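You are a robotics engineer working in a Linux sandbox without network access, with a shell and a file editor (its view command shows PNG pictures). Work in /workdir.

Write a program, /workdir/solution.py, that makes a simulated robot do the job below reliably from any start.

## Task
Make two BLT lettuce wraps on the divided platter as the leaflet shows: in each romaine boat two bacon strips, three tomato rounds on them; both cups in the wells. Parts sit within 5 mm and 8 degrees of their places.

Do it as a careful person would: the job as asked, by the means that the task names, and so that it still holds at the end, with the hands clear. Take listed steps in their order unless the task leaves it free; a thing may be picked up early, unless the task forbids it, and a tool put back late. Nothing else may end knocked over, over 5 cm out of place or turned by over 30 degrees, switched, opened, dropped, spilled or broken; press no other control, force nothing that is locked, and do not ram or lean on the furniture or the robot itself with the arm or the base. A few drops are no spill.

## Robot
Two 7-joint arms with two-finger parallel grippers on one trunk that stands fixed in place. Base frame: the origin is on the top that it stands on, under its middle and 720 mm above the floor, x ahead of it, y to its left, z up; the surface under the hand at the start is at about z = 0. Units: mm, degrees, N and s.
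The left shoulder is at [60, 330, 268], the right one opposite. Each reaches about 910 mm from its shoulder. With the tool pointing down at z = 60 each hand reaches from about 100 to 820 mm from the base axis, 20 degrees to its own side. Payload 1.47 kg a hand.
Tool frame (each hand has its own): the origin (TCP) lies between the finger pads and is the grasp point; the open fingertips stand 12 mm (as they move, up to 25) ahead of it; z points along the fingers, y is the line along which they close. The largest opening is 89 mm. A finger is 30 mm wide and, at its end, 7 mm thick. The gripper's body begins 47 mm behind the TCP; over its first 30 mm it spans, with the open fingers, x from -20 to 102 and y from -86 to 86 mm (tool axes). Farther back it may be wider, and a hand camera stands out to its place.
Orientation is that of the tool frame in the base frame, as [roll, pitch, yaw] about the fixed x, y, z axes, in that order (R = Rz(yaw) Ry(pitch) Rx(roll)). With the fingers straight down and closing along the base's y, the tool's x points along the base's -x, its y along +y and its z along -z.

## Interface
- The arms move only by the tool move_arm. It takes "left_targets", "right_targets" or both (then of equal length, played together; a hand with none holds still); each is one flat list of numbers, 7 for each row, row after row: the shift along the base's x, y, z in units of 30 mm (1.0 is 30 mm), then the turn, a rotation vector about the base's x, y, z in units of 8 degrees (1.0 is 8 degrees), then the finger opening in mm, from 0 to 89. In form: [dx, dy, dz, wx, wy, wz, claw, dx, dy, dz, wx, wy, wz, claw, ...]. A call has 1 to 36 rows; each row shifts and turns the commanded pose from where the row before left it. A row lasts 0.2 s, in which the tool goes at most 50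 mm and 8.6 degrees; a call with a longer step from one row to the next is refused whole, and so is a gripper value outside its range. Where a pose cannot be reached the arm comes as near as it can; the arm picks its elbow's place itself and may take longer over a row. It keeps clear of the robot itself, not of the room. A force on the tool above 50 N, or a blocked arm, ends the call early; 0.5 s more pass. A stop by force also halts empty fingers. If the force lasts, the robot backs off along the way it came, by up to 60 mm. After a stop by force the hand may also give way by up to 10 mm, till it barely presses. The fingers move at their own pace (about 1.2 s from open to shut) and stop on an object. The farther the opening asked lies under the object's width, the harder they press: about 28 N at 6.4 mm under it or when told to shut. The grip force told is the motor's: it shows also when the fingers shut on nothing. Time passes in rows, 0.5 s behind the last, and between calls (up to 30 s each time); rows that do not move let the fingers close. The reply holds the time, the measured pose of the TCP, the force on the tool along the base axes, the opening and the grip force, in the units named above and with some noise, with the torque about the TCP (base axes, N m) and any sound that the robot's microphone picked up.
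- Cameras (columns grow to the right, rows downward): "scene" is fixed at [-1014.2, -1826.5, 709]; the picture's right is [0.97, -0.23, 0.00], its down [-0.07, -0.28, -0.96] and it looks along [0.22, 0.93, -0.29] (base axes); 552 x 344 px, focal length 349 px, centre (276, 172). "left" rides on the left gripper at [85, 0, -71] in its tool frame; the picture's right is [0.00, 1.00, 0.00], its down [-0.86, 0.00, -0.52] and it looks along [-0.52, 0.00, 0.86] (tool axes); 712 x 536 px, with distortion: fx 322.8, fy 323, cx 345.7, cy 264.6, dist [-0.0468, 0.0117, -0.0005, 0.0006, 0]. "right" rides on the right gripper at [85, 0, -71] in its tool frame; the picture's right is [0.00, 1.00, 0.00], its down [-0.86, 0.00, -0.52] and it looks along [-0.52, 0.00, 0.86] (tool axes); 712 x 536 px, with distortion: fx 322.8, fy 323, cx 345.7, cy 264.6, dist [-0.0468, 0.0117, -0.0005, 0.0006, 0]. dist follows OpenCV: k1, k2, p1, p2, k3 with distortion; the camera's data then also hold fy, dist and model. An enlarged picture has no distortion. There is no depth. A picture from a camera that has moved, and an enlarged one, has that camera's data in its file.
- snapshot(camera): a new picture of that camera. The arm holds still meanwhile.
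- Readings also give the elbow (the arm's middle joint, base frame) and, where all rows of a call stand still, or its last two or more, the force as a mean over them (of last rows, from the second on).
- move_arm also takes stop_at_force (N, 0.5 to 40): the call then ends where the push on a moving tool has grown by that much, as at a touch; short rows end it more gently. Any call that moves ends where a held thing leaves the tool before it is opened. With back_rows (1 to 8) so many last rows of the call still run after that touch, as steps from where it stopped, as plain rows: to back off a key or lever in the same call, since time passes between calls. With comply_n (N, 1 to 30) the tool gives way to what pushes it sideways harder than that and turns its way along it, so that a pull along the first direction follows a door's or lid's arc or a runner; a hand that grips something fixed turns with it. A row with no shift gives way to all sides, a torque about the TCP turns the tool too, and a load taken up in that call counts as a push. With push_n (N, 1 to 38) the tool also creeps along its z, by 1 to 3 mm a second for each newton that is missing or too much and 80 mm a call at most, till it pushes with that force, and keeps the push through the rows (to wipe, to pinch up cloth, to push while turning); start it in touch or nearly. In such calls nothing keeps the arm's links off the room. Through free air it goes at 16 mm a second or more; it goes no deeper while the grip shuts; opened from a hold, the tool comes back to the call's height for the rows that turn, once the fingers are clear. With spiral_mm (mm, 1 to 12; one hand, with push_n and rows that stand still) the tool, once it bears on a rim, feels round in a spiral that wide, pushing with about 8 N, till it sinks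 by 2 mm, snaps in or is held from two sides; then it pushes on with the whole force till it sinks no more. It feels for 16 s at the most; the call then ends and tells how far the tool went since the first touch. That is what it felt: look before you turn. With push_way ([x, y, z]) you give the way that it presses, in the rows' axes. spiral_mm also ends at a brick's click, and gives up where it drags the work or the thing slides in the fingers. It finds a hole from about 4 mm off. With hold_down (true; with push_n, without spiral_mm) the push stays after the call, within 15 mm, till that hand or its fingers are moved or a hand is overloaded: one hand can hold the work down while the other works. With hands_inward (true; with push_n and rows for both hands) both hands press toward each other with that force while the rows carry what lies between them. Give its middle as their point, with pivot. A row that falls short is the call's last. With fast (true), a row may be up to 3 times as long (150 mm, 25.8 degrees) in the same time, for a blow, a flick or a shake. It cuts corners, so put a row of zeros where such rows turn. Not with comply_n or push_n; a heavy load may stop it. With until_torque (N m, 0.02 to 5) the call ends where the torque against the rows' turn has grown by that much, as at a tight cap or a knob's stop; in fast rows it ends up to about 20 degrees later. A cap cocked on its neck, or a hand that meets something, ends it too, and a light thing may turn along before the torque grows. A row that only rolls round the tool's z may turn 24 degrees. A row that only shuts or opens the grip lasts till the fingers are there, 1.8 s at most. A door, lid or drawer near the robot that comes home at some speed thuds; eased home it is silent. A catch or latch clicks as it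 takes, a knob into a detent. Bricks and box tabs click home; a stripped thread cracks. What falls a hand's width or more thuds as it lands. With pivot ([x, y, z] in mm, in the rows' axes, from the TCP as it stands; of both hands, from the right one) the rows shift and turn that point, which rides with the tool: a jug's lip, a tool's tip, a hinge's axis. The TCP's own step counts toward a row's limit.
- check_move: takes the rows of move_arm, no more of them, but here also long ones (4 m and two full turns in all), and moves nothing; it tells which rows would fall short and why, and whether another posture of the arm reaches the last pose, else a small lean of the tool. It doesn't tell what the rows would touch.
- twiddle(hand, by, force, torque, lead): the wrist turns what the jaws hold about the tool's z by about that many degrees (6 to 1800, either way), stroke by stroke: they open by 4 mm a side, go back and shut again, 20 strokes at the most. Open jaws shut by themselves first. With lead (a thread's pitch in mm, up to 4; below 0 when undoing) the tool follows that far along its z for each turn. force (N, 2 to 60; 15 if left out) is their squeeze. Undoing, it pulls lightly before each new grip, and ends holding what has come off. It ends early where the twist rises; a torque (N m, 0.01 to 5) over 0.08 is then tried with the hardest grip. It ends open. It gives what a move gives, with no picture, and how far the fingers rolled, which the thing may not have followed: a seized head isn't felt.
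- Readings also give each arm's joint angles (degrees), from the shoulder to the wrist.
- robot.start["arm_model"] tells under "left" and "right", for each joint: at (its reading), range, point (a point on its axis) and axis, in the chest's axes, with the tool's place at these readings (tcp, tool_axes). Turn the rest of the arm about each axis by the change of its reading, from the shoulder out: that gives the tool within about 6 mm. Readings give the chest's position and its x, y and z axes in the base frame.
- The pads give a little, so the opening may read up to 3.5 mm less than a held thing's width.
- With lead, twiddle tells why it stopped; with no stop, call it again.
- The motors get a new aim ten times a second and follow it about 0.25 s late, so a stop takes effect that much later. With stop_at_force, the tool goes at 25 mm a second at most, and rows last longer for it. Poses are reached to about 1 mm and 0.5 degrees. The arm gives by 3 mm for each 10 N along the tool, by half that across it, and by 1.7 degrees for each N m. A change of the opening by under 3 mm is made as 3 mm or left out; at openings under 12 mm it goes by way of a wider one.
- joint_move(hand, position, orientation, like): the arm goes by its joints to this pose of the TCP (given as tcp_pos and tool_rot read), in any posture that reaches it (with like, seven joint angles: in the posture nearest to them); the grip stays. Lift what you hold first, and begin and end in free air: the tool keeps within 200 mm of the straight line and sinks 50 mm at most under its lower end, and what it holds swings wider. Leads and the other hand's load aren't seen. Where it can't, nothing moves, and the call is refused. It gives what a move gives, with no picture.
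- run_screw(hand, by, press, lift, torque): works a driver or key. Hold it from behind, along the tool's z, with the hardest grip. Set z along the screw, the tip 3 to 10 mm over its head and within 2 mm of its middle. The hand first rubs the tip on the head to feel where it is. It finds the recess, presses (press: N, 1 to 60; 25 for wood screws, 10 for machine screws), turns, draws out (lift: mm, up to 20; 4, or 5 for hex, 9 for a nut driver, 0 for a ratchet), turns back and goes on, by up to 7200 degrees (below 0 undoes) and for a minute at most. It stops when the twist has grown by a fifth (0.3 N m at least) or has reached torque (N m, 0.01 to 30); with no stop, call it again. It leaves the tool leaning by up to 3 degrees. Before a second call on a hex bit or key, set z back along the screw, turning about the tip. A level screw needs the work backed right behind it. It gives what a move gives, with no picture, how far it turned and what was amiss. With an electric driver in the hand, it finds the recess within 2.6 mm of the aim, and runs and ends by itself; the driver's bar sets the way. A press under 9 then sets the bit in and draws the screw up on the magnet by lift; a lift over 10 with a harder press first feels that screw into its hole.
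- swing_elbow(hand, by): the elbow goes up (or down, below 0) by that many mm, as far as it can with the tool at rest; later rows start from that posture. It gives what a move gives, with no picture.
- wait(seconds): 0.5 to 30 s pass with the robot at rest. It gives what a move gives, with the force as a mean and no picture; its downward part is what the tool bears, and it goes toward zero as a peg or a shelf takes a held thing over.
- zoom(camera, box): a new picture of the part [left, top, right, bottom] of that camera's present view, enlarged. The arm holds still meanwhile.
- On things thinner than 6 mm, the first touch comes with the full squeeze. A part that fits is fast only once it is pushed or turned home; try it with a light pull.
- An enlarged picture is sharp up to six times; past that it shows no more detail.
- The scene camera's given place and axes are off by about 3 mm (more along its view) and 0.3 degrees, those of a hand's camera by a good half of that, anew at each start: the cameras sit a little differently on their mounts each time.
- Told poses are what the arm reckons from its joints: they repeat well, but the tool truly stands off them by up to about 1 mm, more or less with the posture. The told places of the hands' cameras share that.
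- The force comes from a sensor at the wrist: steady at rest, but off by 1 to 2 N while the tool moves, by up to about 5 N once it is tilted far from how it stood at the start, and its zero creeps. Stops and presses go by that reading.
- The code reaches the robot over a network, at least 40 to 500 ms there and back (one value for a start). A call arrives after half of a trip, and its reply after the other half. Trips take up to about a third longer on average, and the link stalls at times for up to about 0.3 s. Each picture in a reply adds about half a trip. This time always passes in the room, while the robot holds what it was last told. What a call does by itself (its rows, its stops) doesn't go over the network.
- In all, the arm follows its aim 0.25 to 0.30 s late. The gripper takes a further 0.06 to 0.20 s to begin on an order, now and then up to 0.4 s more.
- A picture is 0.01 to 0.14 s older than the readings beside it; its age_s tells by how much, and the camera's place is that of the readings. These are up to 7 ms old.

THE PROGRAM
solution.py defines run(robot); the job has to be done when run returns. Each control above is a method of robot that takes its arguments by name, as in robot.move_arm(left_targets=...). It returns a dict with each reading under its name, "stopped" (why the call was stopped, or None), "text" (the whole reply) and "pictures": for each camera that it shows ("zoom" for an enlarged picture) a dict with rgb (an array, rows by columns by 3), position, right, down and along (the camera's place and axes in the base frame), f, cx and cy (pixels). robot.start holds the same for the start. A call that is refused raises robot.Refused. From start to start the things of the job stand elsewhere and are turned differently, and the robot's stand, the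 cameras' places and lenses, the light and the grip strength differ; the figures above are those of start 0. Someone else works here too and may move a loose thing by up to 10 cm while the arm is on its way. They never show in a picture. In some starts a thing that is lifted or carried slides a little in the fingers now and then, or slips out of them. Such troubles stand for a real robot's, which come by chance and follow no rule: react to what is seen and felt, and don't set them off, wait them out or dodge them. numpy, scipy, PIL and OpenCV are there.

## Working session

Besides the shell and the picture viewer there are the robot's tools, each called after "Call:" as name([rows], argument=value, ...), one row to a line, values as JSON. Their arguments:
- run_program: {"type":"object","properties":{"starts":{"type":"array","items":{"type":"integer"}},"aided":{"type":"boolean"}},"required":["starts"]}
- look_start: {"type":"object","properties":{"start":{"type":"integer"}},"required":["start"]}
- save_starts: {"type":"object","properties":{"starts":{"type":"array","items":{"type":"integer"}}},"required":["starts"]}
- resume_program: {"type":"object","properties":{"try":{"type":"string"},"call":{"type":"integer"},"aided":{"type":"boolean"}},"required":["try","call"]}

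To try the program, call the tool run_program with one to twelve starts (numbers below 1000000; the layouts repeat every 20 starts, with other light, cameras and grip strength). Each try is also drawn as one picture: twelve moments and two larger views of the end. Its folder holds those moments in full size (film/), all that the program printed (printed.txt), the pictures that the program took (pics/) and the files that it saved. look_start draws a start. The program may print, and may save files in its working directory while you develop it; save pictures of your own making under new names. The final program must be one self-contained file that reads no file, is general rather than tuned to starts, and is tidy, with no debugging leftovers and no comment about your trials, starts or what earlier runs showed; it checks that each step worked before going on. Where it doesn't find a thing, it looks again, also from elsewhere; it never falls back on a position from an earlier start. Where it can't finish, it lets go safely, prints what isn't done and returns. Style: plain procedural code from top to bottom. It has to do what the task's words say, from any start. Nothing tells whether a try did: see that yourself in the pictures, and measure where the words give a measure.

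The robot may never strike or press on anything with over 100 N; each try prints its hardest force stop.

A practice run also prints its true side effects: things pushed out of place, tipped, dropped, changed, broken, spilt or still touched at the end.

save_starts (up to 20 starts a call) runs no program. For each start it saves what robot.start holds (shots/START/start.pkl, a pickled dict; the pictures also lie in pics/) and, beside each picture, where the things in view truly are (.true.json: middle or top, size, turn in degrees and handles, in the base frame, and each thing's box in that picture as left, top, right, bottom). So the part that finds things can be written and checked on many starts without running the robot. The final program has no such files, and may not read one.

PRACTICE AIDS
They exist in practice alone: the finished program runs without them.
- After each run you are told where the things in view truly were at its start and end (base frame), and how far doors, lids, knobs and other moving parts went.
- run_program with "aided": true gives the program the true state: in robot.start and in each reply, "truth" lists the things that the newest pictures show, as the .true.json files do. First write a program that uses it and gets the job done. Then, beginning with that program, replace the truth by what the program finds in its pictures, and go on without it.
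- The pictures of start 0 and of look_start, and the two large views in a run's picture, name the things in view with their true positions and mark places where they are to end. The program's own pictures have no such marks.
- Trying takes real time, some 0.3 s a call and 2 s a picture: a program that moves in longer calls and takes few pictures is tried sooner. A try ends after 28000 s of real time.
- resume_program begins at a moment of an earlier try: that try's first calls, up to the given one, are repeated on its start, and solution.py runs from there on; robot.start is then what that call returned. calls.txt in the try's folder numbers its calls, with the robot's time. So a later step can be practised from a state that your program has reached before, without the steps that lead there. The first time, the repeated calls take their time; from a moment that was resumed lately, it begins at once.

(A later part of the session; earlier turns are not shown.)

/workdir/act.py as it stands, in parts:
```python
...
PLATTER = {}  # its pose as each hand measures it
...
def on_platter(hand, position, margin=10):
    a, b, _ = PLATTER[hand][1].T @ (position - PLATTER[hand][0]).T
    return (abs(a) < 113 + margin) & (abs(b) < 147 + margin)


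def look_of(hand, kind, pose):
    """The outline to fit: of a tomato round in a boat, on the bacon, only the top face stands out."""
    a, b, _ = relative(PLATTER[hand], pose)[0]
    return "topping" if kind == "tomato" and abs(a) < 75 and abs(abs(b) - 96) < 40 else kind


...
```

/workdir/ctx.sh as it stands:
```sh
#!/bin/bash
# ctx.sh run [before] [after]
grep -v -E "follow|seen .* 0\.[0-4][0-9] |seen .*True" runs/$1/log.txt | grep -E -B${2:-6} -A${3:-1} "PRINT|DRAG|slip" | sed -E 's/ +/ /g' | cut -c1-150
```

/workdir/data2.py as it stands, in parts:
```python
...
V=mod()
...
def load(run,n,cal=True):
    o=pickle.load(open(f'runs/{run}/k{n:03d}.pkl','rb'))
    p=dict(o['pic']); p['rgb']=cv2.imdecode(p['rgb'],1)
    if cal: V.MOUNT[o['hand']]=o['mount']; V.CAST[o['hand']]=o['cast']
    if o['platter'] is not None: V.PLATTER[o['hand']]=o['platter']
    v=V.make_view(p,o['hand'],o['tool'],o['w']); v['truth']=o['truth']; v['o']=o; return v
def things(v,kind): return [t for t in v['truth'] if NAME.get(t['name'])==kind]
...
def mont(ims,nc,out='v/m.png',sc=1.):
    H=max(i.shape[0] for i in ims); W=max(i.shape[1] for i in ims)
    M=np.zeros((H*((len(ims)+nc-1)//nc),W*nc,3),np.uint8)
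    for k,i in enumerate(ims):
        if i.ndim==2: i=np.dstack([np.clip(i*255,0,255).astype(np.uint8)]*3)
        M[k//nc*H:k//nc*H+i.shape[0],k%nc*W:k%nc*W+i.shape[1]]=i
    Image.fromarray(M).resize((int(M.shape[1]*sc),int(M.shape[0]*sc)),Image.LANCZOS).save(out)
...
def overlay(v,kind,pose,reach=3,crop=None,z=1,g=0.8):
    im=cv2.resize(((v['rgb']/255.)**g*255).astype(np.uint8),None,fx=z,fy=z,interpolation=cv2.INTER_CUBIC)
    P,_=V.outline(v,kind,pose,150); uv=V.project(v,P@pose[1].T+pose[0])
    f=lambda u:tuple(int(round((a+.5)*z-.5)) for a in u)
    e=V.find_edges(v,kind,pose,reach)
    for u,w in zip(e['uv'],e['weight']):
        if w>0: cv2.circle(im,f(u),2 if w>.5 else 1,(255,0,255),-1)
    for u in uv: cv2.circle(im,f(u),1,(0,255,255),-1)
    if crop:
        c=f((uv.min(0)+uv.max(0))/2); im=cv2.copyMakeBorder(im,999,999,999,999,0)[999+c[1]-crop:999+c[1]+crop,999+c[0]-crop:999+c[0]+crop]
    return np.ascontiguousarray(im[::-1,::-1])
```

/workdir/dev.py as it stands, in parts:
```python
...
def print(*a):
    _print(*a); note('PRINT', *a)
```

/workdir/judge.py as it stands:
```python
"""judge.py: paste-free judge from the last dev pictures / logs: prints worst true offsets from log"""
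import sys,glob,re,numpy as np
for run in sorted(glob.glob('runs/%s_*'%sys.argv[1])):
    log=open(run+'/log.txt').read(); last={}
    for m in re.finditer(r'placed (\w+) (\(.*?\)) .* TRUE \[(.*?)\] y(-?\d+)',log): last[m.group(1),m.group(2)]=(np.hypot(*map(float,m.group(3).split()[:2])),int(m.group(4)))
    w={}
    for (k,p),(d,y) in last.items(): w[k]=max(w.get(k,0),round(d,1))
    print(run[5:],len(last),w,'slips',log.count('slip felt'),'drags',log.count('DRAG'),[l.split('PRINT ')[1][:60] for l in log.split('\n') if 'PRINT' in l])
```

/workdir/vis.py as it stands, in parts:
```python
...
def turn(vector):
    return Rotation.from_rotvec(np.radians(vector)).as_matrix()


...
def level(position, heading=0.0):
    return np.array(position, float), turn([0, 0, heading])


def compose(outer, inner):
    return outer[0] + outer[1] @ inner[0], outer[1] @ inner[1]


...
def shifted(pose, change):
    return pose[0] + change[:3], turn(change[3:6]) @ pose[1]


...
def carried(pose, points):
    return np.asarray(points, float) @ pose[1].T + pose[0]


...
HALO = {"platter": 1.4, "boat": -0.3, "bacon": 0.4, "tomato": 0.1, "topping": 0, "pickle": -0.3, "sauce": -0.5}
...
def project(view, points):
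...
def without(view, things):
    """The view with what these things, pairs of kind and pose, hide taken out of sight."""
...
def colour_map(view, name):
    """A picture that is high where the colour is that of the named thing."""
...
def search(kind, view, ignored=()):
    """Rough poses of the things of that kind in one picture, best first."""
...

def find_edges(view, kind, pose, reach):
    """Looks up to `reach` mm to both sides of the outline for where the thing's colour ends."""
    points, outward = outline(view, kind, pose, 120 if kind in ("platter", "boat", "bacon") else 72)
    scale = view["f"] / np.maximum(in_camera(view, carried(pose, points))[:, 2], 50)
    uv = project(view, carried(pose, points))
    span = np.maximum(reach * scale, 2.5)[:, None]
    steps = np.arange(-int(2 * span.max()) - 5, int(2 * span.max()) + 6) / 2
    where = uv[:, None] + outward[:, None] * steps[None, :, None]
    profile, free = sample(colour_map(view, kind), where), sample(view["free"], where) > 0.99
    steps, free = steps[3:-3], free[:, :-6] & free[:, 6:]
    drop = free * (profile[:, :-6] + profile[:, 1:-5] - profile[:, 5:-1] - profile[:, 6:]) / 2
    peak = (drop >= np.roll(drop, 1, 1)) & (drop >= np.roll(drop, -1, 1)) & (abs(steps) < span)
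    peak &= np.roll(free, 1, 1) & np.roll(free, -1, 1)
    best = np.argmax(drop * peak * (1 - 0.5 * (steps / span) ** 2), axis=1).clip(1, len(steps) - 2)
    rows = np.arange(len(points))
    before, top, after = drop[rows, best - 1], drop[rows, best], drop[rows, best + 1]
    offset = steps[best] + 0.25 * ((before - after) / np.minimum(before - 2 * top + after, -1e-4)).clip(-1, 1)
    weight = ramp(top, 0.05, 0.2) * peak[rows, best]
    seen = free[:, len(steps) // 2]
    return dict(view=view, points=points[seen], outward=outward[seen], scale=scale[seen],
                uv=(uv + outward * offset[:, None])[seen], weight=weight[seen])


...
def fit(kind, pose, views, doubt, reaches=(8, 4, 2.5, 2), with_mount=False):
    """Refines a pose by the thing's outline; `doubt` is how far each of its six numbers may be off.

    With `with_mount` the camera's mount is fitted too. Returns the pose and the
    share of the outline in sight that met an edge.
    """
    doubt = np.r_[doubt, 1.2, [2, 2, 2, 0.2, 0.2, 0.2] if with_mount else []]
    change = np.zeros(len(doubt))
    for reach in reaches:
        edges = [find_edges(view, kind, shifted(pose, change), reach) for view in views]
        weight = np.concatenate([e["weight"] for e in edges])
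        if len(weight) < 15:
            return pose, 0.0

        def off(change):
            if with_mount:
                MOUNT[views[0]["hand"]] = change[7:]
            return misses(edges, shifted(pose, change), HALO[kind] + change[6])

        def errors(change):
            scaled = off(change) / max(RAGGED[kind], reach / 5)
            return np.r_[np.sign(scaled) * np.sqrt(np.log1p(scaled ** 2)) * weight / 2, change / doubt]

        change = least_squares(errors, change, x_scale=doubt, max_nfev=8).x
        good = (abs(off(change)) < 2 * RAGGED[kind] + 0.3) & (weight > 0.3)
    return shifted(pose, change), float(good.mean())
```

```bash
cd /workdir; sed -i 's/round(d,1))/float(round(d,1)))/' judge.py; python3 judge.py 026 | cut -c1-130; grep -v "seen .* 0\.[0-4]" runs/026_start129/log.txt | sed -E 's/ +/ /g' | cut -c1-150 | sed -n '4,200p'
```

```text
026_start121 14 {'boat': 1.0, 'bacon': 2.0, 'tomato': 2.0, 'pickle': 0, 'sauce': 1.0} slips 4 drags 1 ["boat: the boat doesn't sit
026_start123 14 {'boat': 2.2, 'bacon': 3.2, 'tomato': 2.2, 'pickle': 1.0, 'sauce': 1.0} slips 0 drags 0 []
026_start127 14 {'boat': 2.0, 'bacon': 2.2, 'tomato': 2.2, 'pickle': 1.0, 'sauce': 1.0} slips 0 drags 0 ["tomato: the tomato isn't
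026_start128 14 {'boat': 3.0, 'bacon': 3.2, 'tomato': 2.2, 'pickle': 1.4, 'sauce': 1.0} slips 0 drags 0 ["boat: the boat doesn't s
026_start129 3 {'boat': 1.4, 'bacon': 0} slips 2 drags 0 ["boat: the boat isn't between the fingers", "bacon: the bacon doesn't si
026_start130 14 {'boat': 1.4, 'bacon': 3.6, 'tomato': 3.0, 'pickle': 0, 'sauce': 0} slips 1 drags 0 []
026_start133 14 {'boat': 2.2, 'bacon': 2.0, 'tomato': 2.2, 'pickle': 1.0, 'sauce': 1.0} slips 1 drags 0 ["boat: the boat isn't bet
026_start134 14 {'boat': 1.4, 'bacon': 2.8, 'tomato': 3.2, 'pickle': 1.0, 'sauce': 0} slips 0 drags 0 ['sauce: the fingers have no
026_start136 14 {'boat': 2.0, 'bacon': 1.4, 'tomato': 2.0, 'pickle': 1.0, 'sauce': 1.0} slips 1 drags 1 ["sauce: the sauce isn't b
026_start137 14 {'boat': 1.4, 'bacon': 3.6, 'tomato': 2.8, 'pickle': 1.0, 'sauce': 0} slips 0 drags 0 ["tomato: the tomato isn't b
026_start138 14 {'boat': 1.0, 'bacon': 1.0, 'tomato': 3.0, 'pickle': 1.0, 'sauce': 1.0} slips 0 drags 1 ["tomato: the tomato isn't
026_start139 14 {'boat': 1.0, 'bacon': 2.0, 'tomato': 2.2, 'pickle': 0, 'sauce': 1.0} slips 0 drags 0 ["boat: the boat isn't where
 36.6 #7 calibrated left [334.6 -49.0 7.0] h-0 t0 1.00 [0.7 -0.0 0.2 -0.2 0.3 0.1]
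 40.5 #8 seen boat [436.0 425.6 21.1] h-61 t6 0.83 False
 40.5 #8 seen boat [370.8 250.4 21.0] h-1 t2 0.88 False
 40.5 #8 PICK boat [370.8 250.4 21.0] h-1 t2 178.83
 43.0 #8 posture left False [55 -34 -36 138 -20 71 30]
 47.9 #9 measured boat [370.9 250.6 21.7] h-1 t0 0.88 | err [-0.1 2.6 0.7] t0
 50.1 #10 measured boat [371.2 250.6 21.7] h-1 t1 0.85 | err [0.2 2.6 0.7] t0
 57.3 #10 grip boat 76.50 79.20 5.50
 57.3 #11 held boat [56.5 0.0 15.2] [0.3 -0.9] 0.74 5.50 | err [1.1 0.7 0.5] t0
 62.4 #12 held boat [56.4 -0.1 16.9] [1.5 -0.6] 0.77 4.40 | err [1.2 1.3 -1.1] t0
 62.4 #12 follow 1.00 0.69 [-0.3 0.2 -0.0]
 65.5 #13 held boat [56.4 -0.3 18.2] [2.7 -0.2] 0.80 4.50 | err [1.2 1.2 -1.7] t1
 68.6 #13 down False [-0.1 0.1 -1.9] [0.0 0.1 0.2] [48 28 18 116 -14 39 76]
 74.2 #14 follow 1.00 0.42 [-0.2 -0.2 -0.0]
 74.2 #14 placed boat (0, -96, 12) [-0.8 0.3 -0.0] -0.02 1.35 0.86 | err [-0.4 1.2 -0.0] t0 TRUE [-1.0 0.0 0.0] y-90
 77.2 #15 seen boat [436.0 425.8 21.2] h-62 t6 0.84 False
 77.2 #15 PICK boat [436.0 425.8 21.2] h-62 t6 118.50
 81.0 #16 measured boat [435.9 426.1 22.1] h-61 t6 0.87 | err [-0.1 1.1 2.1] t5
 82.9 #17 measured boat [435.8 426.5 21.3] h-61 t6 0.88 | err [-0.2 1.5 1.3] t5
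 91.0 #17 grip boat 76.50 78.40 6.00
 91.0 #18 held boat [56.2 -0.3 16.0] [-1.1 -3.0] 0.66 6.00 | err [0.1 2.1 0.2] t5
 95.8 #18 slip felt [312.4 206.7 93.7] 75.20 0.20
 98.0 #19 held boat [56.2 -0.3 16.0] [-1.1 -3.0] 0.00 0.00 | err [-55.4 -135.1 57.0] t0
 99.6 #20 held boat [56.2 -0.3 15.9] [-1.1 -3.0] 0.00 0.00 | err [-56.1 -134.7 92.7] t0
 100.9 #20 PRINT boat: the boat isn't between the fingers
 102.7 #21 follow 1.00 1.10 [1.0 0.1 -0.0]
 102.7 #21 seen boat [393.1 251.9 21.2] h-24 t6 0.78 False
 105.8 #22 seen boat [392.2 253.9 20.7] h-26 t1 0.86 False
 105.8 #22 PICK boat [392.2 253.9 20.7] h-26 t1 154.25
 108.9 #23 measured boat [392.0 254.3 21.4] h-25 t0 0.86 | err [-1.0 1.3 0.4] t0
 111.0 #24 measured boat [391.7 254.4 21.6] h-25 t1 0.84 | err [-1.3 1.4 0.6] t0
 121.7 #24 grip boat 76.50 78.40 5.40
 121.7 #25 held boat [55.9 0.0 13.2] [-2.4 0.2] 0.57 5.40 | err [-1.3 0.4 0.5] t0
 123.7 #25 slip felt [342.1 278.2 44.0] 78.00 5.20
 127.4 #26 held boat [56.1 0.1 19.5] [-4.3 0.5] 0.54 3.80 | err [1.0 0.3 3.3] t0
 127.4 #26 follow 0.60 0.27 [-0.2 0.0 0.0]
 131.7 #27 held boat [56.0 0.1 22.0] [-1.4 0.5] 0.62 4.10 | err [1.0 0.1 0.9] t3
 134.8 #27 down True [0.3 -0.1 0.9] [0.0 0.2 0.5] [63 2 -10 152 1 27 53]
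 139.7 #28 follow 1.00 0.71 [0.4 -0.3 -0.0]
 139.7 #28 placed boat (0, 96, 12) [-0.5 0.9 -0.0] 0.79 2.19 0.82 | err [-1.7 0.9 -0.0] t0 TRUE [1.0 1.0 0.0] y-89
 141.0 #29 follow 1.00 0.77 [0.5 -0.4 -0.0]
 141.0 #29 placed boat (0, -96, 12) [0.2 0.6 -0.0] 0.94 2.27 0.85 | err [0.6 1.6 -0.0] t0 TRUE [-1.0 0.0 0.0] y-90
 141.0 #29 placed boat (0, 96, 12) [0.2 0.0 -0.0] -0.30 2.54 0.78 | err [-0.9 -0.0 -0.1] t0 TRUE [1.0 1.0 0.0] y-89
 145.9 #30 seen bacon [376.1 -434.9 15.5] h91 t5 0.97 False
 145.9 #30 seen bacon [439.6 -435.1 15.5] h90 t5 0.98 False
 145.9 #30 seen bacon [375.6 -293.4 15.4] h89 t7 0.99 False
 145.9 #30 seen bacon [439.2 -292.7 15.4] h90 t2 1.00 False
 145.9 #30 PICK bacon [375.6 -293.4 15.4] h89 t7 268.64
 150.8 #31 measured bacon [375.9 -293.6 17.1] h89 t7 0.90 | err [-1.1 1.4 -0.9] t0
 153.2 #32 measured bacon [376.3 -293.9 20.2] h90 t1 0.97 | err [-0.7 1.1 2.2] t0
 157.0 #32 ground 16.2 True
 160.3 #32 grip bacon 26.00 26.80 2.10
 160.3 #33 held bacon [-0.6 -1.1 23.2] [2.5 -0.9] 0.97 2.10 | err [-1.1 -0.2 0.1] t0
 165.3 #34 held bacon [-0.7 -0.7 22.4] [2.5 -1.4] 0.94 2.80 | err [-0.1 0.9 1.0] t0
 165.3 #34 follow 0.74 3.79 [-2.4 2.5 0.0]
 167.6 #35 held bacon [-0.9 -0.6 22.6] [1.3 -1.8] 0.94 2.80 | err [-0.7 0.3 1.1] t0
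 170.6 #35 down False [-0.2 0.2 -0.3] [0.3 0.2 -0.7] [41 19 14 126 -8 36 59]
 175.6 #36 follow 0.61 0.93 [0.6 0.7 0.0]
 175.6 #36 placed bacon (3, 110, 4) [-0.8 0.7 0.0] 1.06 0.49 0.98 | err [-1.6 1.1 0.0] t0 TRUE [0.0 0.0 0.0] y-89
 179.3 #37 seen bacon [438.5 -293.2 15.4] h90 t2 1.00 False
 179.3 #37 seen bacon [375.4 -435.3 15.4] h91 t5 0.98 False
 179.3 #37 seen bacon [438.9 -435.5 15.4] h90 t3 0.97 False
 179.3 #37 PICK bacon [375.4 -435.3 15.4] h91 t5 91.48
 184.8 #38 measured bacon [376.6 -435.2 20.1] h90 t2 1.00 | err [-0.4 -0.2 2.1] t0
 187.2 #39 measured bacon [376.5 -435.2 20.1] h90 t1 1.00 | err [-0.5 -0.2 2.1] t0
 191.7 #39 ground 15.8 True
 195.2 #39 grip bacon 26.00 26.80 3.10
 195.2 #40 held bacon [-1.5 0.6 24.0] [0.4 -1.1] 0.89 3.10 | err [-0.8 1.2 -0.2] t0
 200.6 #41 held bacon [-1.5 -0.0 22.7] [0.6 -0.9] 0.96 2.50 | err [-1.3 -0.2 1.5] t1
 200.6 #41 follow 0.00 0.00 [0.0 0.0 0.0]
 202.8 #42 held bacon [-1.4 0.1 22.9] [0.6 -0.8] 0.79 3.20 | err [-0.6 -0.5 0.2] t0
 205.9 #42 down False [0.5 0.7 0.1] [0.6 -0.2 -0.4] [39 16 13 131 -7 34 57]
 210.9 #43 follow 0.47 0.72 [0.6 0.0 0.0]
 212.0 #44 follow 0.47 1.15 [1.1 0.2 0.0]
 213.3 #45 follow 0.50 1.70 [1.5 0.4 0.0]
 213.3 #45 PRINT bacon: the bacon doesn't sit in its place
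 215.0 #46 follow 0.50 0.86 [0.1 0.8 0.0]
 216.1 #47 platter [360.4 -364.1 7.1] h0 t0 0.69
 216.1 #47 platter [334.0 -24.8 8.0] h0 t0 0.59
 218.6 #48 platter [333.8 -49.1 8.0] h0 t0 0.84
 218.6 #48 platter [362.1 279.2 2.5] h-1 t0 0.76
 222.2 #49 platter [362.1 -365.6 2.0] h0 t0 0.76
 222.2 #49 platter [333.9 -49.7 8.8] h0 t0 0.75
 224.8 #50 platter [362.2 -365.0 1.4] h-0 t0 0.72
 224.8 #50 platter [302.2 -85.3 4.1] h90 t0 0.59
 228.3 #51 platter [358.2 -365.6 6.7] h-0 t0 0.62
 228.3 #51 platter [335.2 -25.6 8.0] h-0 t0 0.56
 231.5 #52 platter [334.2 -49.5 8.4] h0 t0 0.88
 231.5 #52 platter [363.4 278.4 2.1] h-1 t0 0.70
 235.3 #53 platter [362.7 -365.1 1.7] h0 t0 0.70
 235.3 #53 platter [334.0 -49.6 9.6] h0 t0 0.85
 238.0 #54 platter [334.0 -47.9 7.6] h0 t0 0.29
 238.0 #54 platter [363.2 -363.6 1.0] h0 t0 0.70
 242.0 #55 platter [361.4 -341.5 7.2] h-0 t0 0.41
 242.0 #55 platter [333.6 -49.1 7.3] h0 t0 0.57
 244.6 #56 platter [333.7 -49.6 7.7] h0 t0 0.85
 244.6 #56 platter [362.0 278.7 2.7] h-1 t1 0.82
 248.6 #57 platter [362.1 -365.2 2.0] h-0 t1 0.83
 248.6 #57 platter [333.3 -48.9 7.6] h0 t0 0.59
 248.6 #57 platter [565.5 -368.6 7.0] h-0 t0 0.28
 251.2 #58 platter [362.3 -364.9 1.4] h-0 t0 0.70
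 251.2 #58 platter [301.7 -85.0 5.0] h-90 t0 0.56
 251.2 #58 platter [565.5 -405.2 6.9] h-0 t0 0.23
 251.2 #58 PRINT giving up: the platter isn't to be seen
 256.8 #58 PRINT not done: 3 of 4 places for bacon
 256.8 #58 PRINT not done: 6 of 6 places for tomato
 256.8 #58 PRINT not done: 1 of 1 places for pickle
 256.8 #58 PRINT not done: 1 of 1 places for sauce
 256.8 #58 END cpu 22
```

```bash
cd /workdir && cat > t.py <<'E'
from data2 import *
ims=[];m=[]
for n in (36,43,46):
    v=load('026_start129',n)
    ims.append(overlay(v,'platter',V.PLATTER['right'],2)); m.append(V.colour_map(v,'platter')[::-1,::-1]/1.5)
mont(ims+m,3,sc=0.8)
E
python3 t.py; for s in runs/02[56]_*; do echo $s $(grep follow $s/log.txt | awk '{print $4}' | sort -n | head -12 | tr '\n' ' '); done
```

```text
runs/025_start100 0.78 0.89 0.94 0.95 0.96 0.96 0.98 0.99 0.99 1.00 1.00 1.00
runs/025_start102 0.96 0.97 0.98 0.98 0.99 0.99 1.00 1.00 1.00 1.00 1.00 1.00
runs/025_start104 0.94 0.95 0.96 0.98 1.00 1.00 1.00 1.00 1.00 1.00 1.00 1.00
runs/025_start105 0.00 0.91 0.93 0.95 0.96 0.96 0.97 0.99 0.99 0.99 0.99 1.00
runs/025_start111 0.00 0.89 0.95 0.96 0.97 0.98 0.98 0.99 1.00 1.00 1.00 1.00
runs/025_start114 0.72 0.74 0.75 0.78 0.90 0.94 0.94 0.99 0.99 1.00 1.00 1.00
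runs/025_start115 0.00 0.76 0.80 0.80 0.82 0.89 0.95 0.97 0.97 0.98 0.99 0.99
runs/025_start117 0.88 0.94 0.94 0.95 0.95 0.95 0.96 0.96 0.96 0.97 0.97 0.98
runs/026_start121 0.92 0.96 0.97 0.97 0.98 0.99 0.99 0.99 0.99 1.00 1.00 1.00
runs/026_start123 0.81 0.83 0.91 0.95 0.96 0.97 0.98 0.99 0.99 0.99 1.00 1.00
runs/026_start127 0.74 0.80 0.88 0.91 0.91 0.93 0.94 0.95 0.96 0.97 0.97 0.99
runs/026_start128 0.83 0.87 0.90 0.92 0.95 0.96 0.96 0.97 0.98 0.99 0.99 1.00
runs/026_start129 0.00 0.47 0.47 0.50 0.50 0.60 0.61 0.74 1.00 1.00 1.00 1.00
runs/026_start130 0.00 0.81 0.91 0.95 0.96 0.96 0.97 0.97 0.97 0.97 0.97 0.99
runs/026_start133 0.72 0.94 0.95 0.96 0.99 0.99 0.99 0.99 1.00 1.00 1.00 1.00
runs/026_start134 0.88 0.94 0.95 0.95 0.96 0.97 0.97 0.99 0.99 0.99 1.00 1.00
runs/026_start136 0.95 0.96 0.96 0.97 0.97 0.98 0.99 1.00 1.00 1.00 1.00 1.00
runs/026_start137 0.47 0.56 0.56 0.58 0.60 0.62 0.75 0.77 0.79 0.93 0.97 0.97
runs/026_start138 0.73 0.88 0.95 0.95 0.96 0.97 0.97 0.98 0.99 0.99 1.00 1.00
runs/026_start139 0.69 0.83 0.86 0.88 0.91 0.96 0.96 0.96 0.97 0.97 0.97 0.97
```

View /workdir/v/m.png

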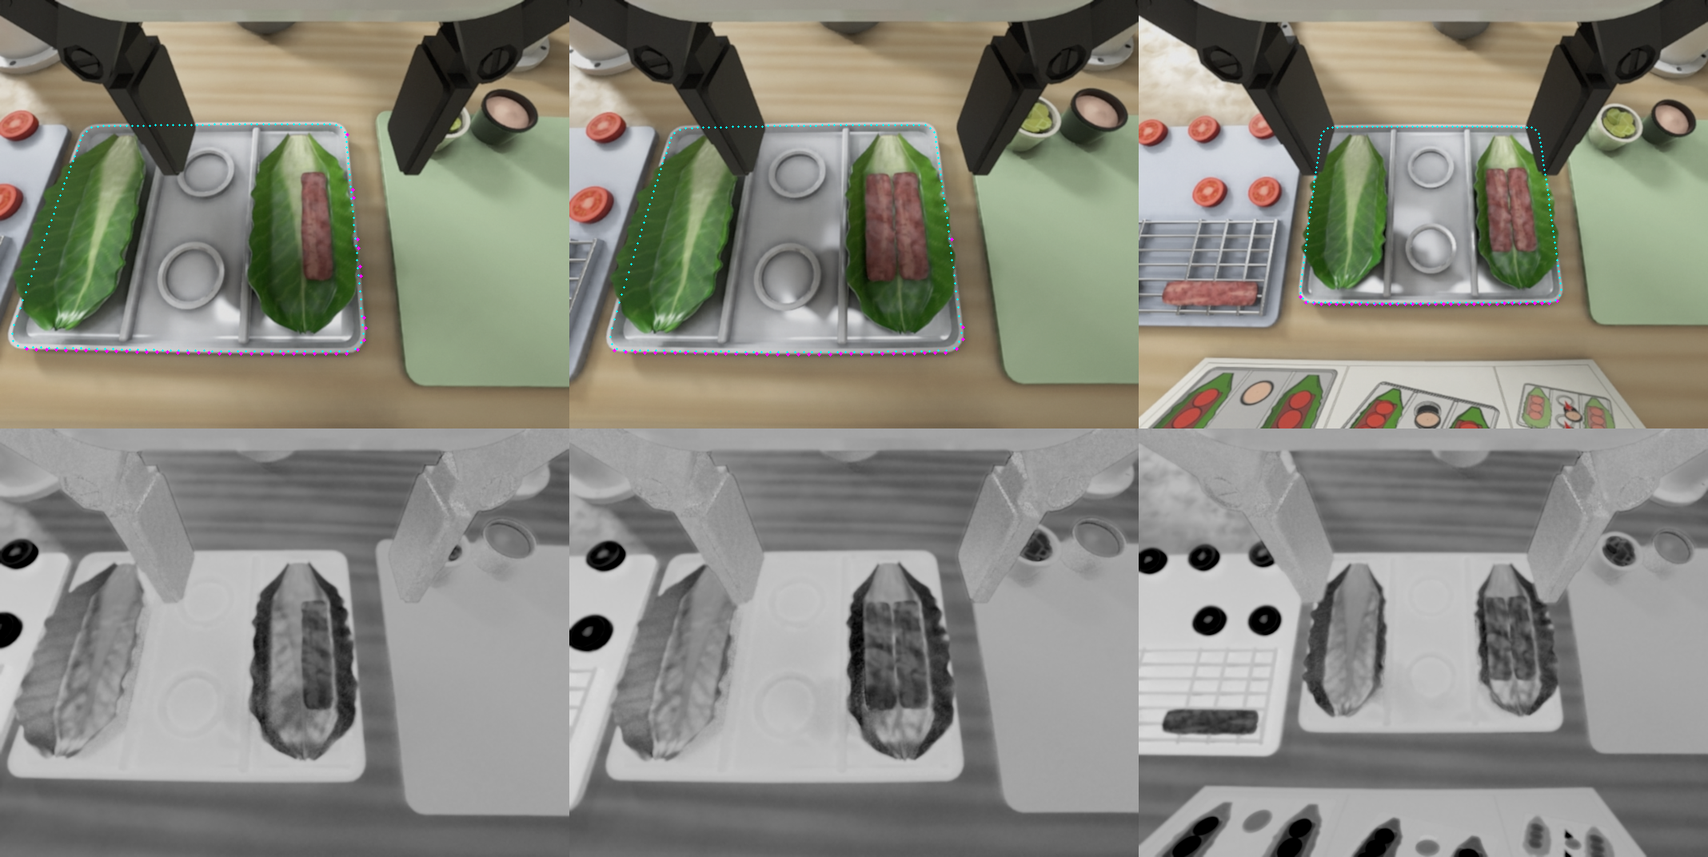

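```bash
cd /workdir && cp vis.py vis_v2.py && cat > ev2.py <<'E'
from data2 import *
import re,sys,collections
Q=collections.defaultdict(list)
for run in ['026_start129','026_start137','025_start114','026_start139','026_start133','025_start102']:
    log=open(f'runs/{run}/log.txt').read(); q=[]
    for n in sorted({int(m.group(1)) for m in re.finditer(r'#(\d+) follow',log)}):
        if re.search(r'#%d held'%n,log): continue
        v=load(run,n); P=V.PLATTER[v['hand']]
        cover=[(k,(np.array(t['centre']),V.turn([0,0,0]))) for k in ('boat','pickle','sauce') for t in things(v,k) if V.on_platter(v['hand'],np.array(t['centre']))]
        pose,qq=V.fit('platter',P,[V.without(v,cover)],[3,3,.1,.05,.05,1.5]); q.append((qq,np.linalg.norm(pose[0]-P[0])))
    for m in re.finditer(r'#(\d+) placed (\w+) \((.*?)\)',log):
        n,k=int(m.group(1)),m.group(2); v=load(run,n); g=V.compose(V.PLATTER[v['hand']],V.level(eval(m.group(3))))
        pose,qq=V.fit(V.look_of(v['hand'],k,g),g,[v],[5,5,.5,3,3,5]); T=things(v,k)
        if T: Q[k].append((qq,min(np.linalg.norm((pose[0]-t['centre'])[:2]) for t in T)))
    q=np.array(q); print(run,np.sort(q[:,0])[:8].round(2),q[:,1].max().round(1))
for k,q in Q.items(): q=np.array(q); print(k,np.percentile(q[:,0],[0,10,50]).round(2),np.percentile(q[:,1],[50,90,100]).round(1))
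E
python3 ev2.py; python3 - <<'E'
s=open('vis.py').read()
def rep(a,b):
    global s
    assert s.count(a)==1,(s.count(a),a)
    s=s.replace(a,b)
rep('def find_edges(view, kind, pose, reach):','def find_edges(view, kind, pose, reach, halo):')
rep('''    uv = project(view, carried(pose, points))
    span''','''    uv = project(view, carried(pose, points)) + outward * halo
    span''')
rep('find_edges(view, kind, shifted(pose, change), reach) for','find_edges(view, kind, shifted(pose, change), reach, HALO[kind] + change[6]) for')
open('vis.py','w').write(s)
E
sed -i 's/V.find_edges(v,kind,pose,reach)/V.find_edges(v,kind,pose,reach,V.HALO[kind])/' data2.py; python3 ev2.py
```

```text
026_start129 [0.47 0.47 0.49 0.5  0.61 1.   1.   1.  ] 1.5
026_start137 [0.48 0.55 0.56 0.59 0.62 0.97 0.99 0.99] 2.3
025_start114 [0.75 0.9  0.99 0.99 0.99 1.   1.   1.  ] 0.5
026_start139 [0.96 0.97 0.97 0.97 0.99 0.99 1.   1.  ] 2.2
026_start133 [0.99 0.99 0.99 0.99 0.99 1.   1.   1.  ] 0.9
025_start102 [0.99 0.99 1.   1.   1.   1.   1.   1.  ] 0.6
boat [0.7  0.72 0.8 ] [1.2 2.1 2.8]
bacon [0.95 0.97 1.  ] [1.3 1.9 2.1]
tomato [0.82 0.96 1.  ] [1.2 1.9 2.4]
pickle [0.96 0.97 1.  ] [1.  1.5 1.6]
sauce [0.67 0.69 0.88] [1.2 1.5 1.6]
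026_start129 [0.96 0.97 1.   1.   1.   1.   1.   1.  ] 1.1
026_start137 [0.9  0.97 0.99 0.99 0.99 0.99 0.99 1.  ] 2.3
025_start114 [0.99 0.99 0.99 0.99 0.99 1.   1.   1.  ] 0.5
026_start139 [0.94 0.98 0.99 0.99 0.99 0.99 0.99 0.99] 2.2
026_start133 [0.96 0.98 0.99 0.99 0.99 0.99 0.99 0.99] 0.9
025_start102 [0.97 0.97 0.98 0.99 0.99 0.99 0.99 0.99] 0.6
boat [0.72 0.76 0.82] [1.1 2.2 3. ]
bacon [0.97 0.98 1.  ] [1.3 1.9 2.1]
tomato [0.82 0.96 1.  ] [1.2 1.9 2.4]
pickle [0.96 0.97 1.  ] [1.  1.5 1.6]
sauce [0.65 0.66 0.88] [1.3 1.6 1.7]
```

```bash
cd /workdir && grep -E "sauce|PRINT|ground" runs/026_start134/log.txt | grep -v "seen .* 0\.[0-6]" | sed -n '/PICK sauce/,$p' | sed -E 's/ +/ /g' | cut -c1-130 | head -60; echo == 121; ./ctx.sh 026_start121 4 3 | sed -n '1,200p' | grep -v -E "posture|measured"
```

```text
 676.3 #124 PICK sauce [208.1 306.4 23.4] h-0 t22 180
 687.8 #125 measured sauce [206.8 306.2 22.8] h0 t23 1.00 | err [-0.2 0.2 -0.2] t21
 689.7 #126 measured sauce [207.3 305.4 24.8] h-0 t21 1.00 | err [0.3 -0.6 1.8] t21
 697.7 #126 grip sauce 53.00 54.00 2.70
 699.2 #126 grip sauce 53.00 54.00 1.80
 700.6 #126 grip sauce 53.00 54.00 2.10
 700.6 #126 PRINT sauce: the fingers have no proper hold on the sauce
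 720.5 #128 seen sauce [205.6 305.5 23.2] h0 t19 1.00 False
 720.5 #128 seen sauce [311.2 -81.7 23.1] h-1 t25 0.71 False
 720.5 #128 PICK sauce [311.2 -81.7 23.1] h-1 t25 180
 726.0 #129 measured sauce [309.2 -85.8 21.6] h-1 t23 0.31 | err [105.2 -390.8 -0.4] t18
 726.0 #129 PRINT sauce: the sauce isn't where it was seen
 741.3 #132 seen sauce [206.3 305.3 23.3] h-0 t19 0.88 False
 741.3 #132 PICK sauce [206.3 305.3 23.3] h-0 t19 180
 752.2 #133 measured sauce [204.8 305.1 22.6] h-0 t20 1.00 | err [0.8 0.1 0.6] t18
 754.3 #134 measured sauce [205.1 304.6 23.9] h-1 t19 1.00 | err [1.1 -0.4 1.9] t18
 762.3 #134 grip sauce 53.00 54.00 2.70
 763.8 #134 grip sauce 53.00 54.00 2.60
 765.2 #134 grip sauce 53.00 54.00 2.50
 765.2 #134 PRINT sauce: the fingers have no proper hold on the sauce
 787.7 #136 seen sauce [204.5 304.4 23.2] h-0 t18 1.00 False
 787.7 #136 PICK sauce [204.5 304.4 23.2] h-0 t18 210
 800.4 #137 measured sauce [205.0 304.4 24.7] h5 t18 1.00 | err [2.0 -0.6 2.7] t17
 802.4 #138 measured sauce [204.1 304.4 23.7] h-0 t18 1.00 | err [1.1 -0.6 1.7] t17
 810.6 #138 grip sauce 52.50 53.20 0.90
 812.0 #138 grip sauce 52.50 53.20 1.20
 813.6 #138 grip sauce 52.50 53.20 1.50
 813.6 #138 PRINT sauce: the fingers have no proper hold on the sauce
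 834.0 #140 seen sauce [204.7 303.3 23.2] h0 t18 1.00 False
 834.0 #140 PICK sauce [204.7 303.3 23.2] h0 t18 150
 845.0 #141 measured sauce [202.8 302.9 21.9] h0 t17 1.00 | err [-0.2 -0.1 -0.1] t17
 847.3 #142 measured sauce [202.6 302.9 21.7] h0 t17 1.00 | err [-0.4 -0.1 -0.3] t17
 855.3 #142 grip sauce 52.00 53.50 17.20
 855.3 #143 held sauce [4.3 -0.4 24.2] [23.9 -3.1] 1.00 17.20 | err [-0.5 -2.4 -0.3] t17
 861.1 #144 held sauce [4.1 -0.4 23.9] [23.6 -2.9] 0.95 17.20 | err [-1.2 -1.9 -0.1] t3
 879.5 #145 seen sauce [276.7 292.8 23.0] h-0 t0 1.00 False
 879.5 #145 PICK sauce [276.7 292.8 23.0] h-0 t0 180
 884.7 #146 measured sauce [278.5 292.4 27.0] h-2 t2 1.00 | err [1.5 -0.6 2.0] t0
 886.8 #147 measured sauce [277.1 292.3 25.7] h-1 t0 1.00 | err [0.1 -0.7 0.7] t0
 894.0 #147 grip sauce 53.00 54.00 2.40
 895.4 #147 grip sauce 53.00 54.00 2.60
 896.9 #147 grip sauce 53.00 54.00 2.10
 896.9 #147 PRINT sauce: the fingers have no proper hold on the sauce
 905.0 #148 seen sauce [275.9 294.3 23.2] h-0 t0 1.00 False
 912.9 #150 seen sauce [276.0 292.2 23.1] h0 t0 0.99 False
 912.9 #150 PICK sauce [276.0 292.2 23.1] h0 t0 220
 918.4 #151 measured sauce [277.3 292.3 26.0] h-5 t0 1.00 | err [1.3 0.3 1.0] t0
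 920.7 #152 measured sauce [277.1 292.3 26.1] h-7 t0 1.00 | err [1.1 0.3 1.1] t0
 928.6 #152 grip sauce 53.00 55.70 17.80
 928.6 #153 held sauce [-0.6 0.3 23.9] [-0.9 0.5] 1.00 17.80 | err [0.9 0.3 1.1] t0
 933.6 #154 held sauce [-0.8 0.7 24.4] [-0.4 0.6] 1.00 17.80 | err [0.1 -0.8 0.7] t1
 936.1 #155 held sauce [-0.9 0.7 24.6] [-0.4 0.5] 1.00 17.60 | err [0.0 -0.9 0.5] t0
 944.6 #156 placed sauce (-52, 0, 15.5) [-0.3 0.1 0.0] 0.10 0.54 0.71 | err [-0.4 -0.2 -0.5] t0 TRUE [0.0 0.0 0.5] y-145
 946.1 #157 placed sauce (-52, 0, 15.5) [0.5 -0.0 0.0] 0.12 0.23 0.90 | err [0.4 -0.3 -0.5] t0 TRUE [0.0 0.0 0.5] y-145
== 121
 113.9 #19 held boat [-57.8 0.8 13.5] [-7.0 -3.3] 0.78 3.80 | err [2.5 0.3 -2.3] t1
 117.5 #20 held boat [-57.8 0.9 14.2] [-7.0 -3.2] 0.82 3.90 | err [2.8 0.1 -2.7] t2
 121.5 #20 down False [0.4 -0.6 -1.6] [-0.2 -0.1 0.0] [80 -4 -22 161 15 20 -136]
 131.0 #21 placed boat (0, 96, 12) [-3.6 -0.5 -0.0] -0.42 1.68 0.84 | err [-1.9 0.3 -0.0] t0 TRUE [-2.0 -1.0 0.0] y-90
 131.0 #21 PRINT boat: the boat doesn't sit in its place
 132.8 #22 seen boat [282.2 44.4 20.7] h-2 t3 0.76 False
 134.8 #23 placed boat (0, 96, 12) [-3.6 -0.6 -0.0] -0.49 1.85 0.84 | err [-1.9 0.2 -0.0] t0 TRUE [-2.0 -1.0 0.0] y-90
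 134.8 #23 PICK boat [282.2 44.4 20.7] h-2 t3 178.41
--
 453.5 #78 seen tomato [233.8 -234.7 12.1] h-0 t3 1.00 False
 453.5 #78 seen tomato [163.6 -364.8 12.1] h-1 t17 1.00 False
 453.5 #78 PICK tomato [249.8 -470.9 12.0] h-0 t2 240
 457.8 #79 PRINT tomato: the tomato isn't where it was seen
 463.2 #80 seen tomato [197.4 -293.2 12.1] h-0 t1 1.00 False
 463.2 #80 seen tomato [232.3 -235.4 12.0] h1 t4 1.00 False
 463.2 #80 seen tomato [163.1 -363.0 12.5] h1 t18 0.97 False
--
 678.2 #109 placed tomato (44, -96, 10) [1.8 -0.2 0.0] 0.00 1.44 1.00 | err [0.1 -1.0 0.0] t0 TRUE [1.0 0.0 0.0] y-118
 680.8 #110 seen tomato [163.6 -365.0 12.1] h-1 t17 1.00 False
 698.4 #111 DRAG [49.9 -16.8 -0.0 0.0 0.0 0.0] 16.22 0.00 [1.0 -1.0 0.2] [-82 31 74 154 148 -48 -137]
 706.4 #111 dragged 15.12 [-0.3 -1.3 2.7]
--
 902.0 #141 grip pickle 53.00 54.30 26.40
 902.0 #142 held pickle [0.3 0.0 24.5] [-0.5 -0.2] 1.00 26.40 | err [0.0 0.6 0.6] t0
 904.1 #142 slip felt [210.9 160.2 60.2] 54.30 3.70
 909.0 #142 slip felt [337.2 -49.9 88.9] 52.40 0.00
 910.0 #143 held pickle [0.1 0.0 23.5] [-4.5 1.6] 0.32 0.00 | err [-0.2 -0.1 42.3] t0
 911.9 #144 held pickle [0.2 0.0 25.2] [-7.7 3.2] 0.42 0.00 | err [-1.0 -0.4 75.8] t0
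 913.9 #144 PRINT pickle: the pickle isn't between the fingers
 915.2 #145 seen pickle [336.6 -49.8 22.1] h0 t2 1.00 False
 916.9 #146 placed pickle (52, 0, 15.5) [0.2 0.1 0.0] -0.01 1.35 1.00 | err [-0.1 -0.1 -0.5] t0 TRUE [0.0 0.0 0.5] y139
 918.5 #147 placed boat (0, -96, 12) [0.2 -0.8 -0.0] 0.04 1.19 0.82 | err [-0.0 0.0 0.0] t0 TRUE [0.0 -1.0 0.0] y-91
--
 983.1 #155 grip sauce 53.00 55.20 17.70
 983.1 #156 held sauce [0.2 0.2 22.7] [0.5 0.4] 0.96 17.70 | err [-0.3 -0.5 0.1] t0
 986.3 #156 slip felt [264.1 261.0 87.3] 52.40 0.10
 990.4 #157 held sauce [0.3 0.3 23.2] [2.7 0.4] 0.09 0.10 | err [-31.6 -310.6 39.0] t0
 992.3 #158 held sauce [0.2 0.3 22.1] [-1.4 0.6] 0.30 0.20 | err [-31.7 -311.0 75.5] t0
 994.1 #158 PRINT sauce: the sauce isn't between the fingers
 995.6 #159 seen sauce [264.5 262.4 23.2] h1 t0 1.00 False
1000.8 #160 seen sauce [262.8 260.0 23.0] h1 t8 0.56 False
1004.6 #161 seen sauce [264.3 260.2 23.2] h2 t3 0.78 False
--
1021.5 #163 grip sauce 53.00 55.70 18.60
1021.5 #164 held sauce [0.9 0.1 24.0] [0.5 -1.0] 0.98 18.60 | err [0.0 0.2 0.1] t0
1025.8 #164 slip felt [250.5 128.6 88.9] 52.40 0.10
1027.8 #165 held sauce [1.0 0.1 24.2] [1.4 -1.3] 0.09 0.20 | err [-25.5 -228.9 38.6] t0
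1029.7 #166 held sauce [0.8 0.1 21.9] [-0.8 -0.4] 0.36 0.00 | err [-25.2 -229.4 76.4] t0
1031.7 #166 PRINT sauce: the sauce isn't between the fingers
1033.2 #167 seen sauce [256.9 180.4 23.0] h-0 t0 1.00 False
1037.0 #168 seen sauce [257.2 178.6 23.1] h-0 t1 0.97 False
1037.0 #168 PICK sauce [257.2 178.6 23.1] h-0 t1 150
```

```bash
cd /workdir && ls && cat build.sh && wc -l vis.py act.py dev.py
```

```text
__pycache__
act.py
act_old.py
act_v2.py
allt.py
base.py
build.sh
ctx.sh
data.py
data2.py
dev.py
ev.py
ev2.py
ex1.py
ex2.py
ex3.py
ex4.py
ex5.py
ex6.py
ex7.py
ex8.py
exd.py
exg.py
exl.py
exo.py
ik.py
judge.py
learn.py
mkcal.py
mont.py
pics
rect.py
runs
shots
solution.py
start0
summ.py
t.py
v
vis.py
vis_old.py
vis_v2.py
#!/bin/bash
cd /workdir
if [ "$1" = final ]; then cat vis.py act.py | grep -v '#dev$' > solution.py; else cat vis.py act.py dev.py $1 > solution.py; fi
python3 -m py_compile solution.py && wc -l solution.py
  355 vis.py
  779 act.py
   30 dev.py
 1164 total
```

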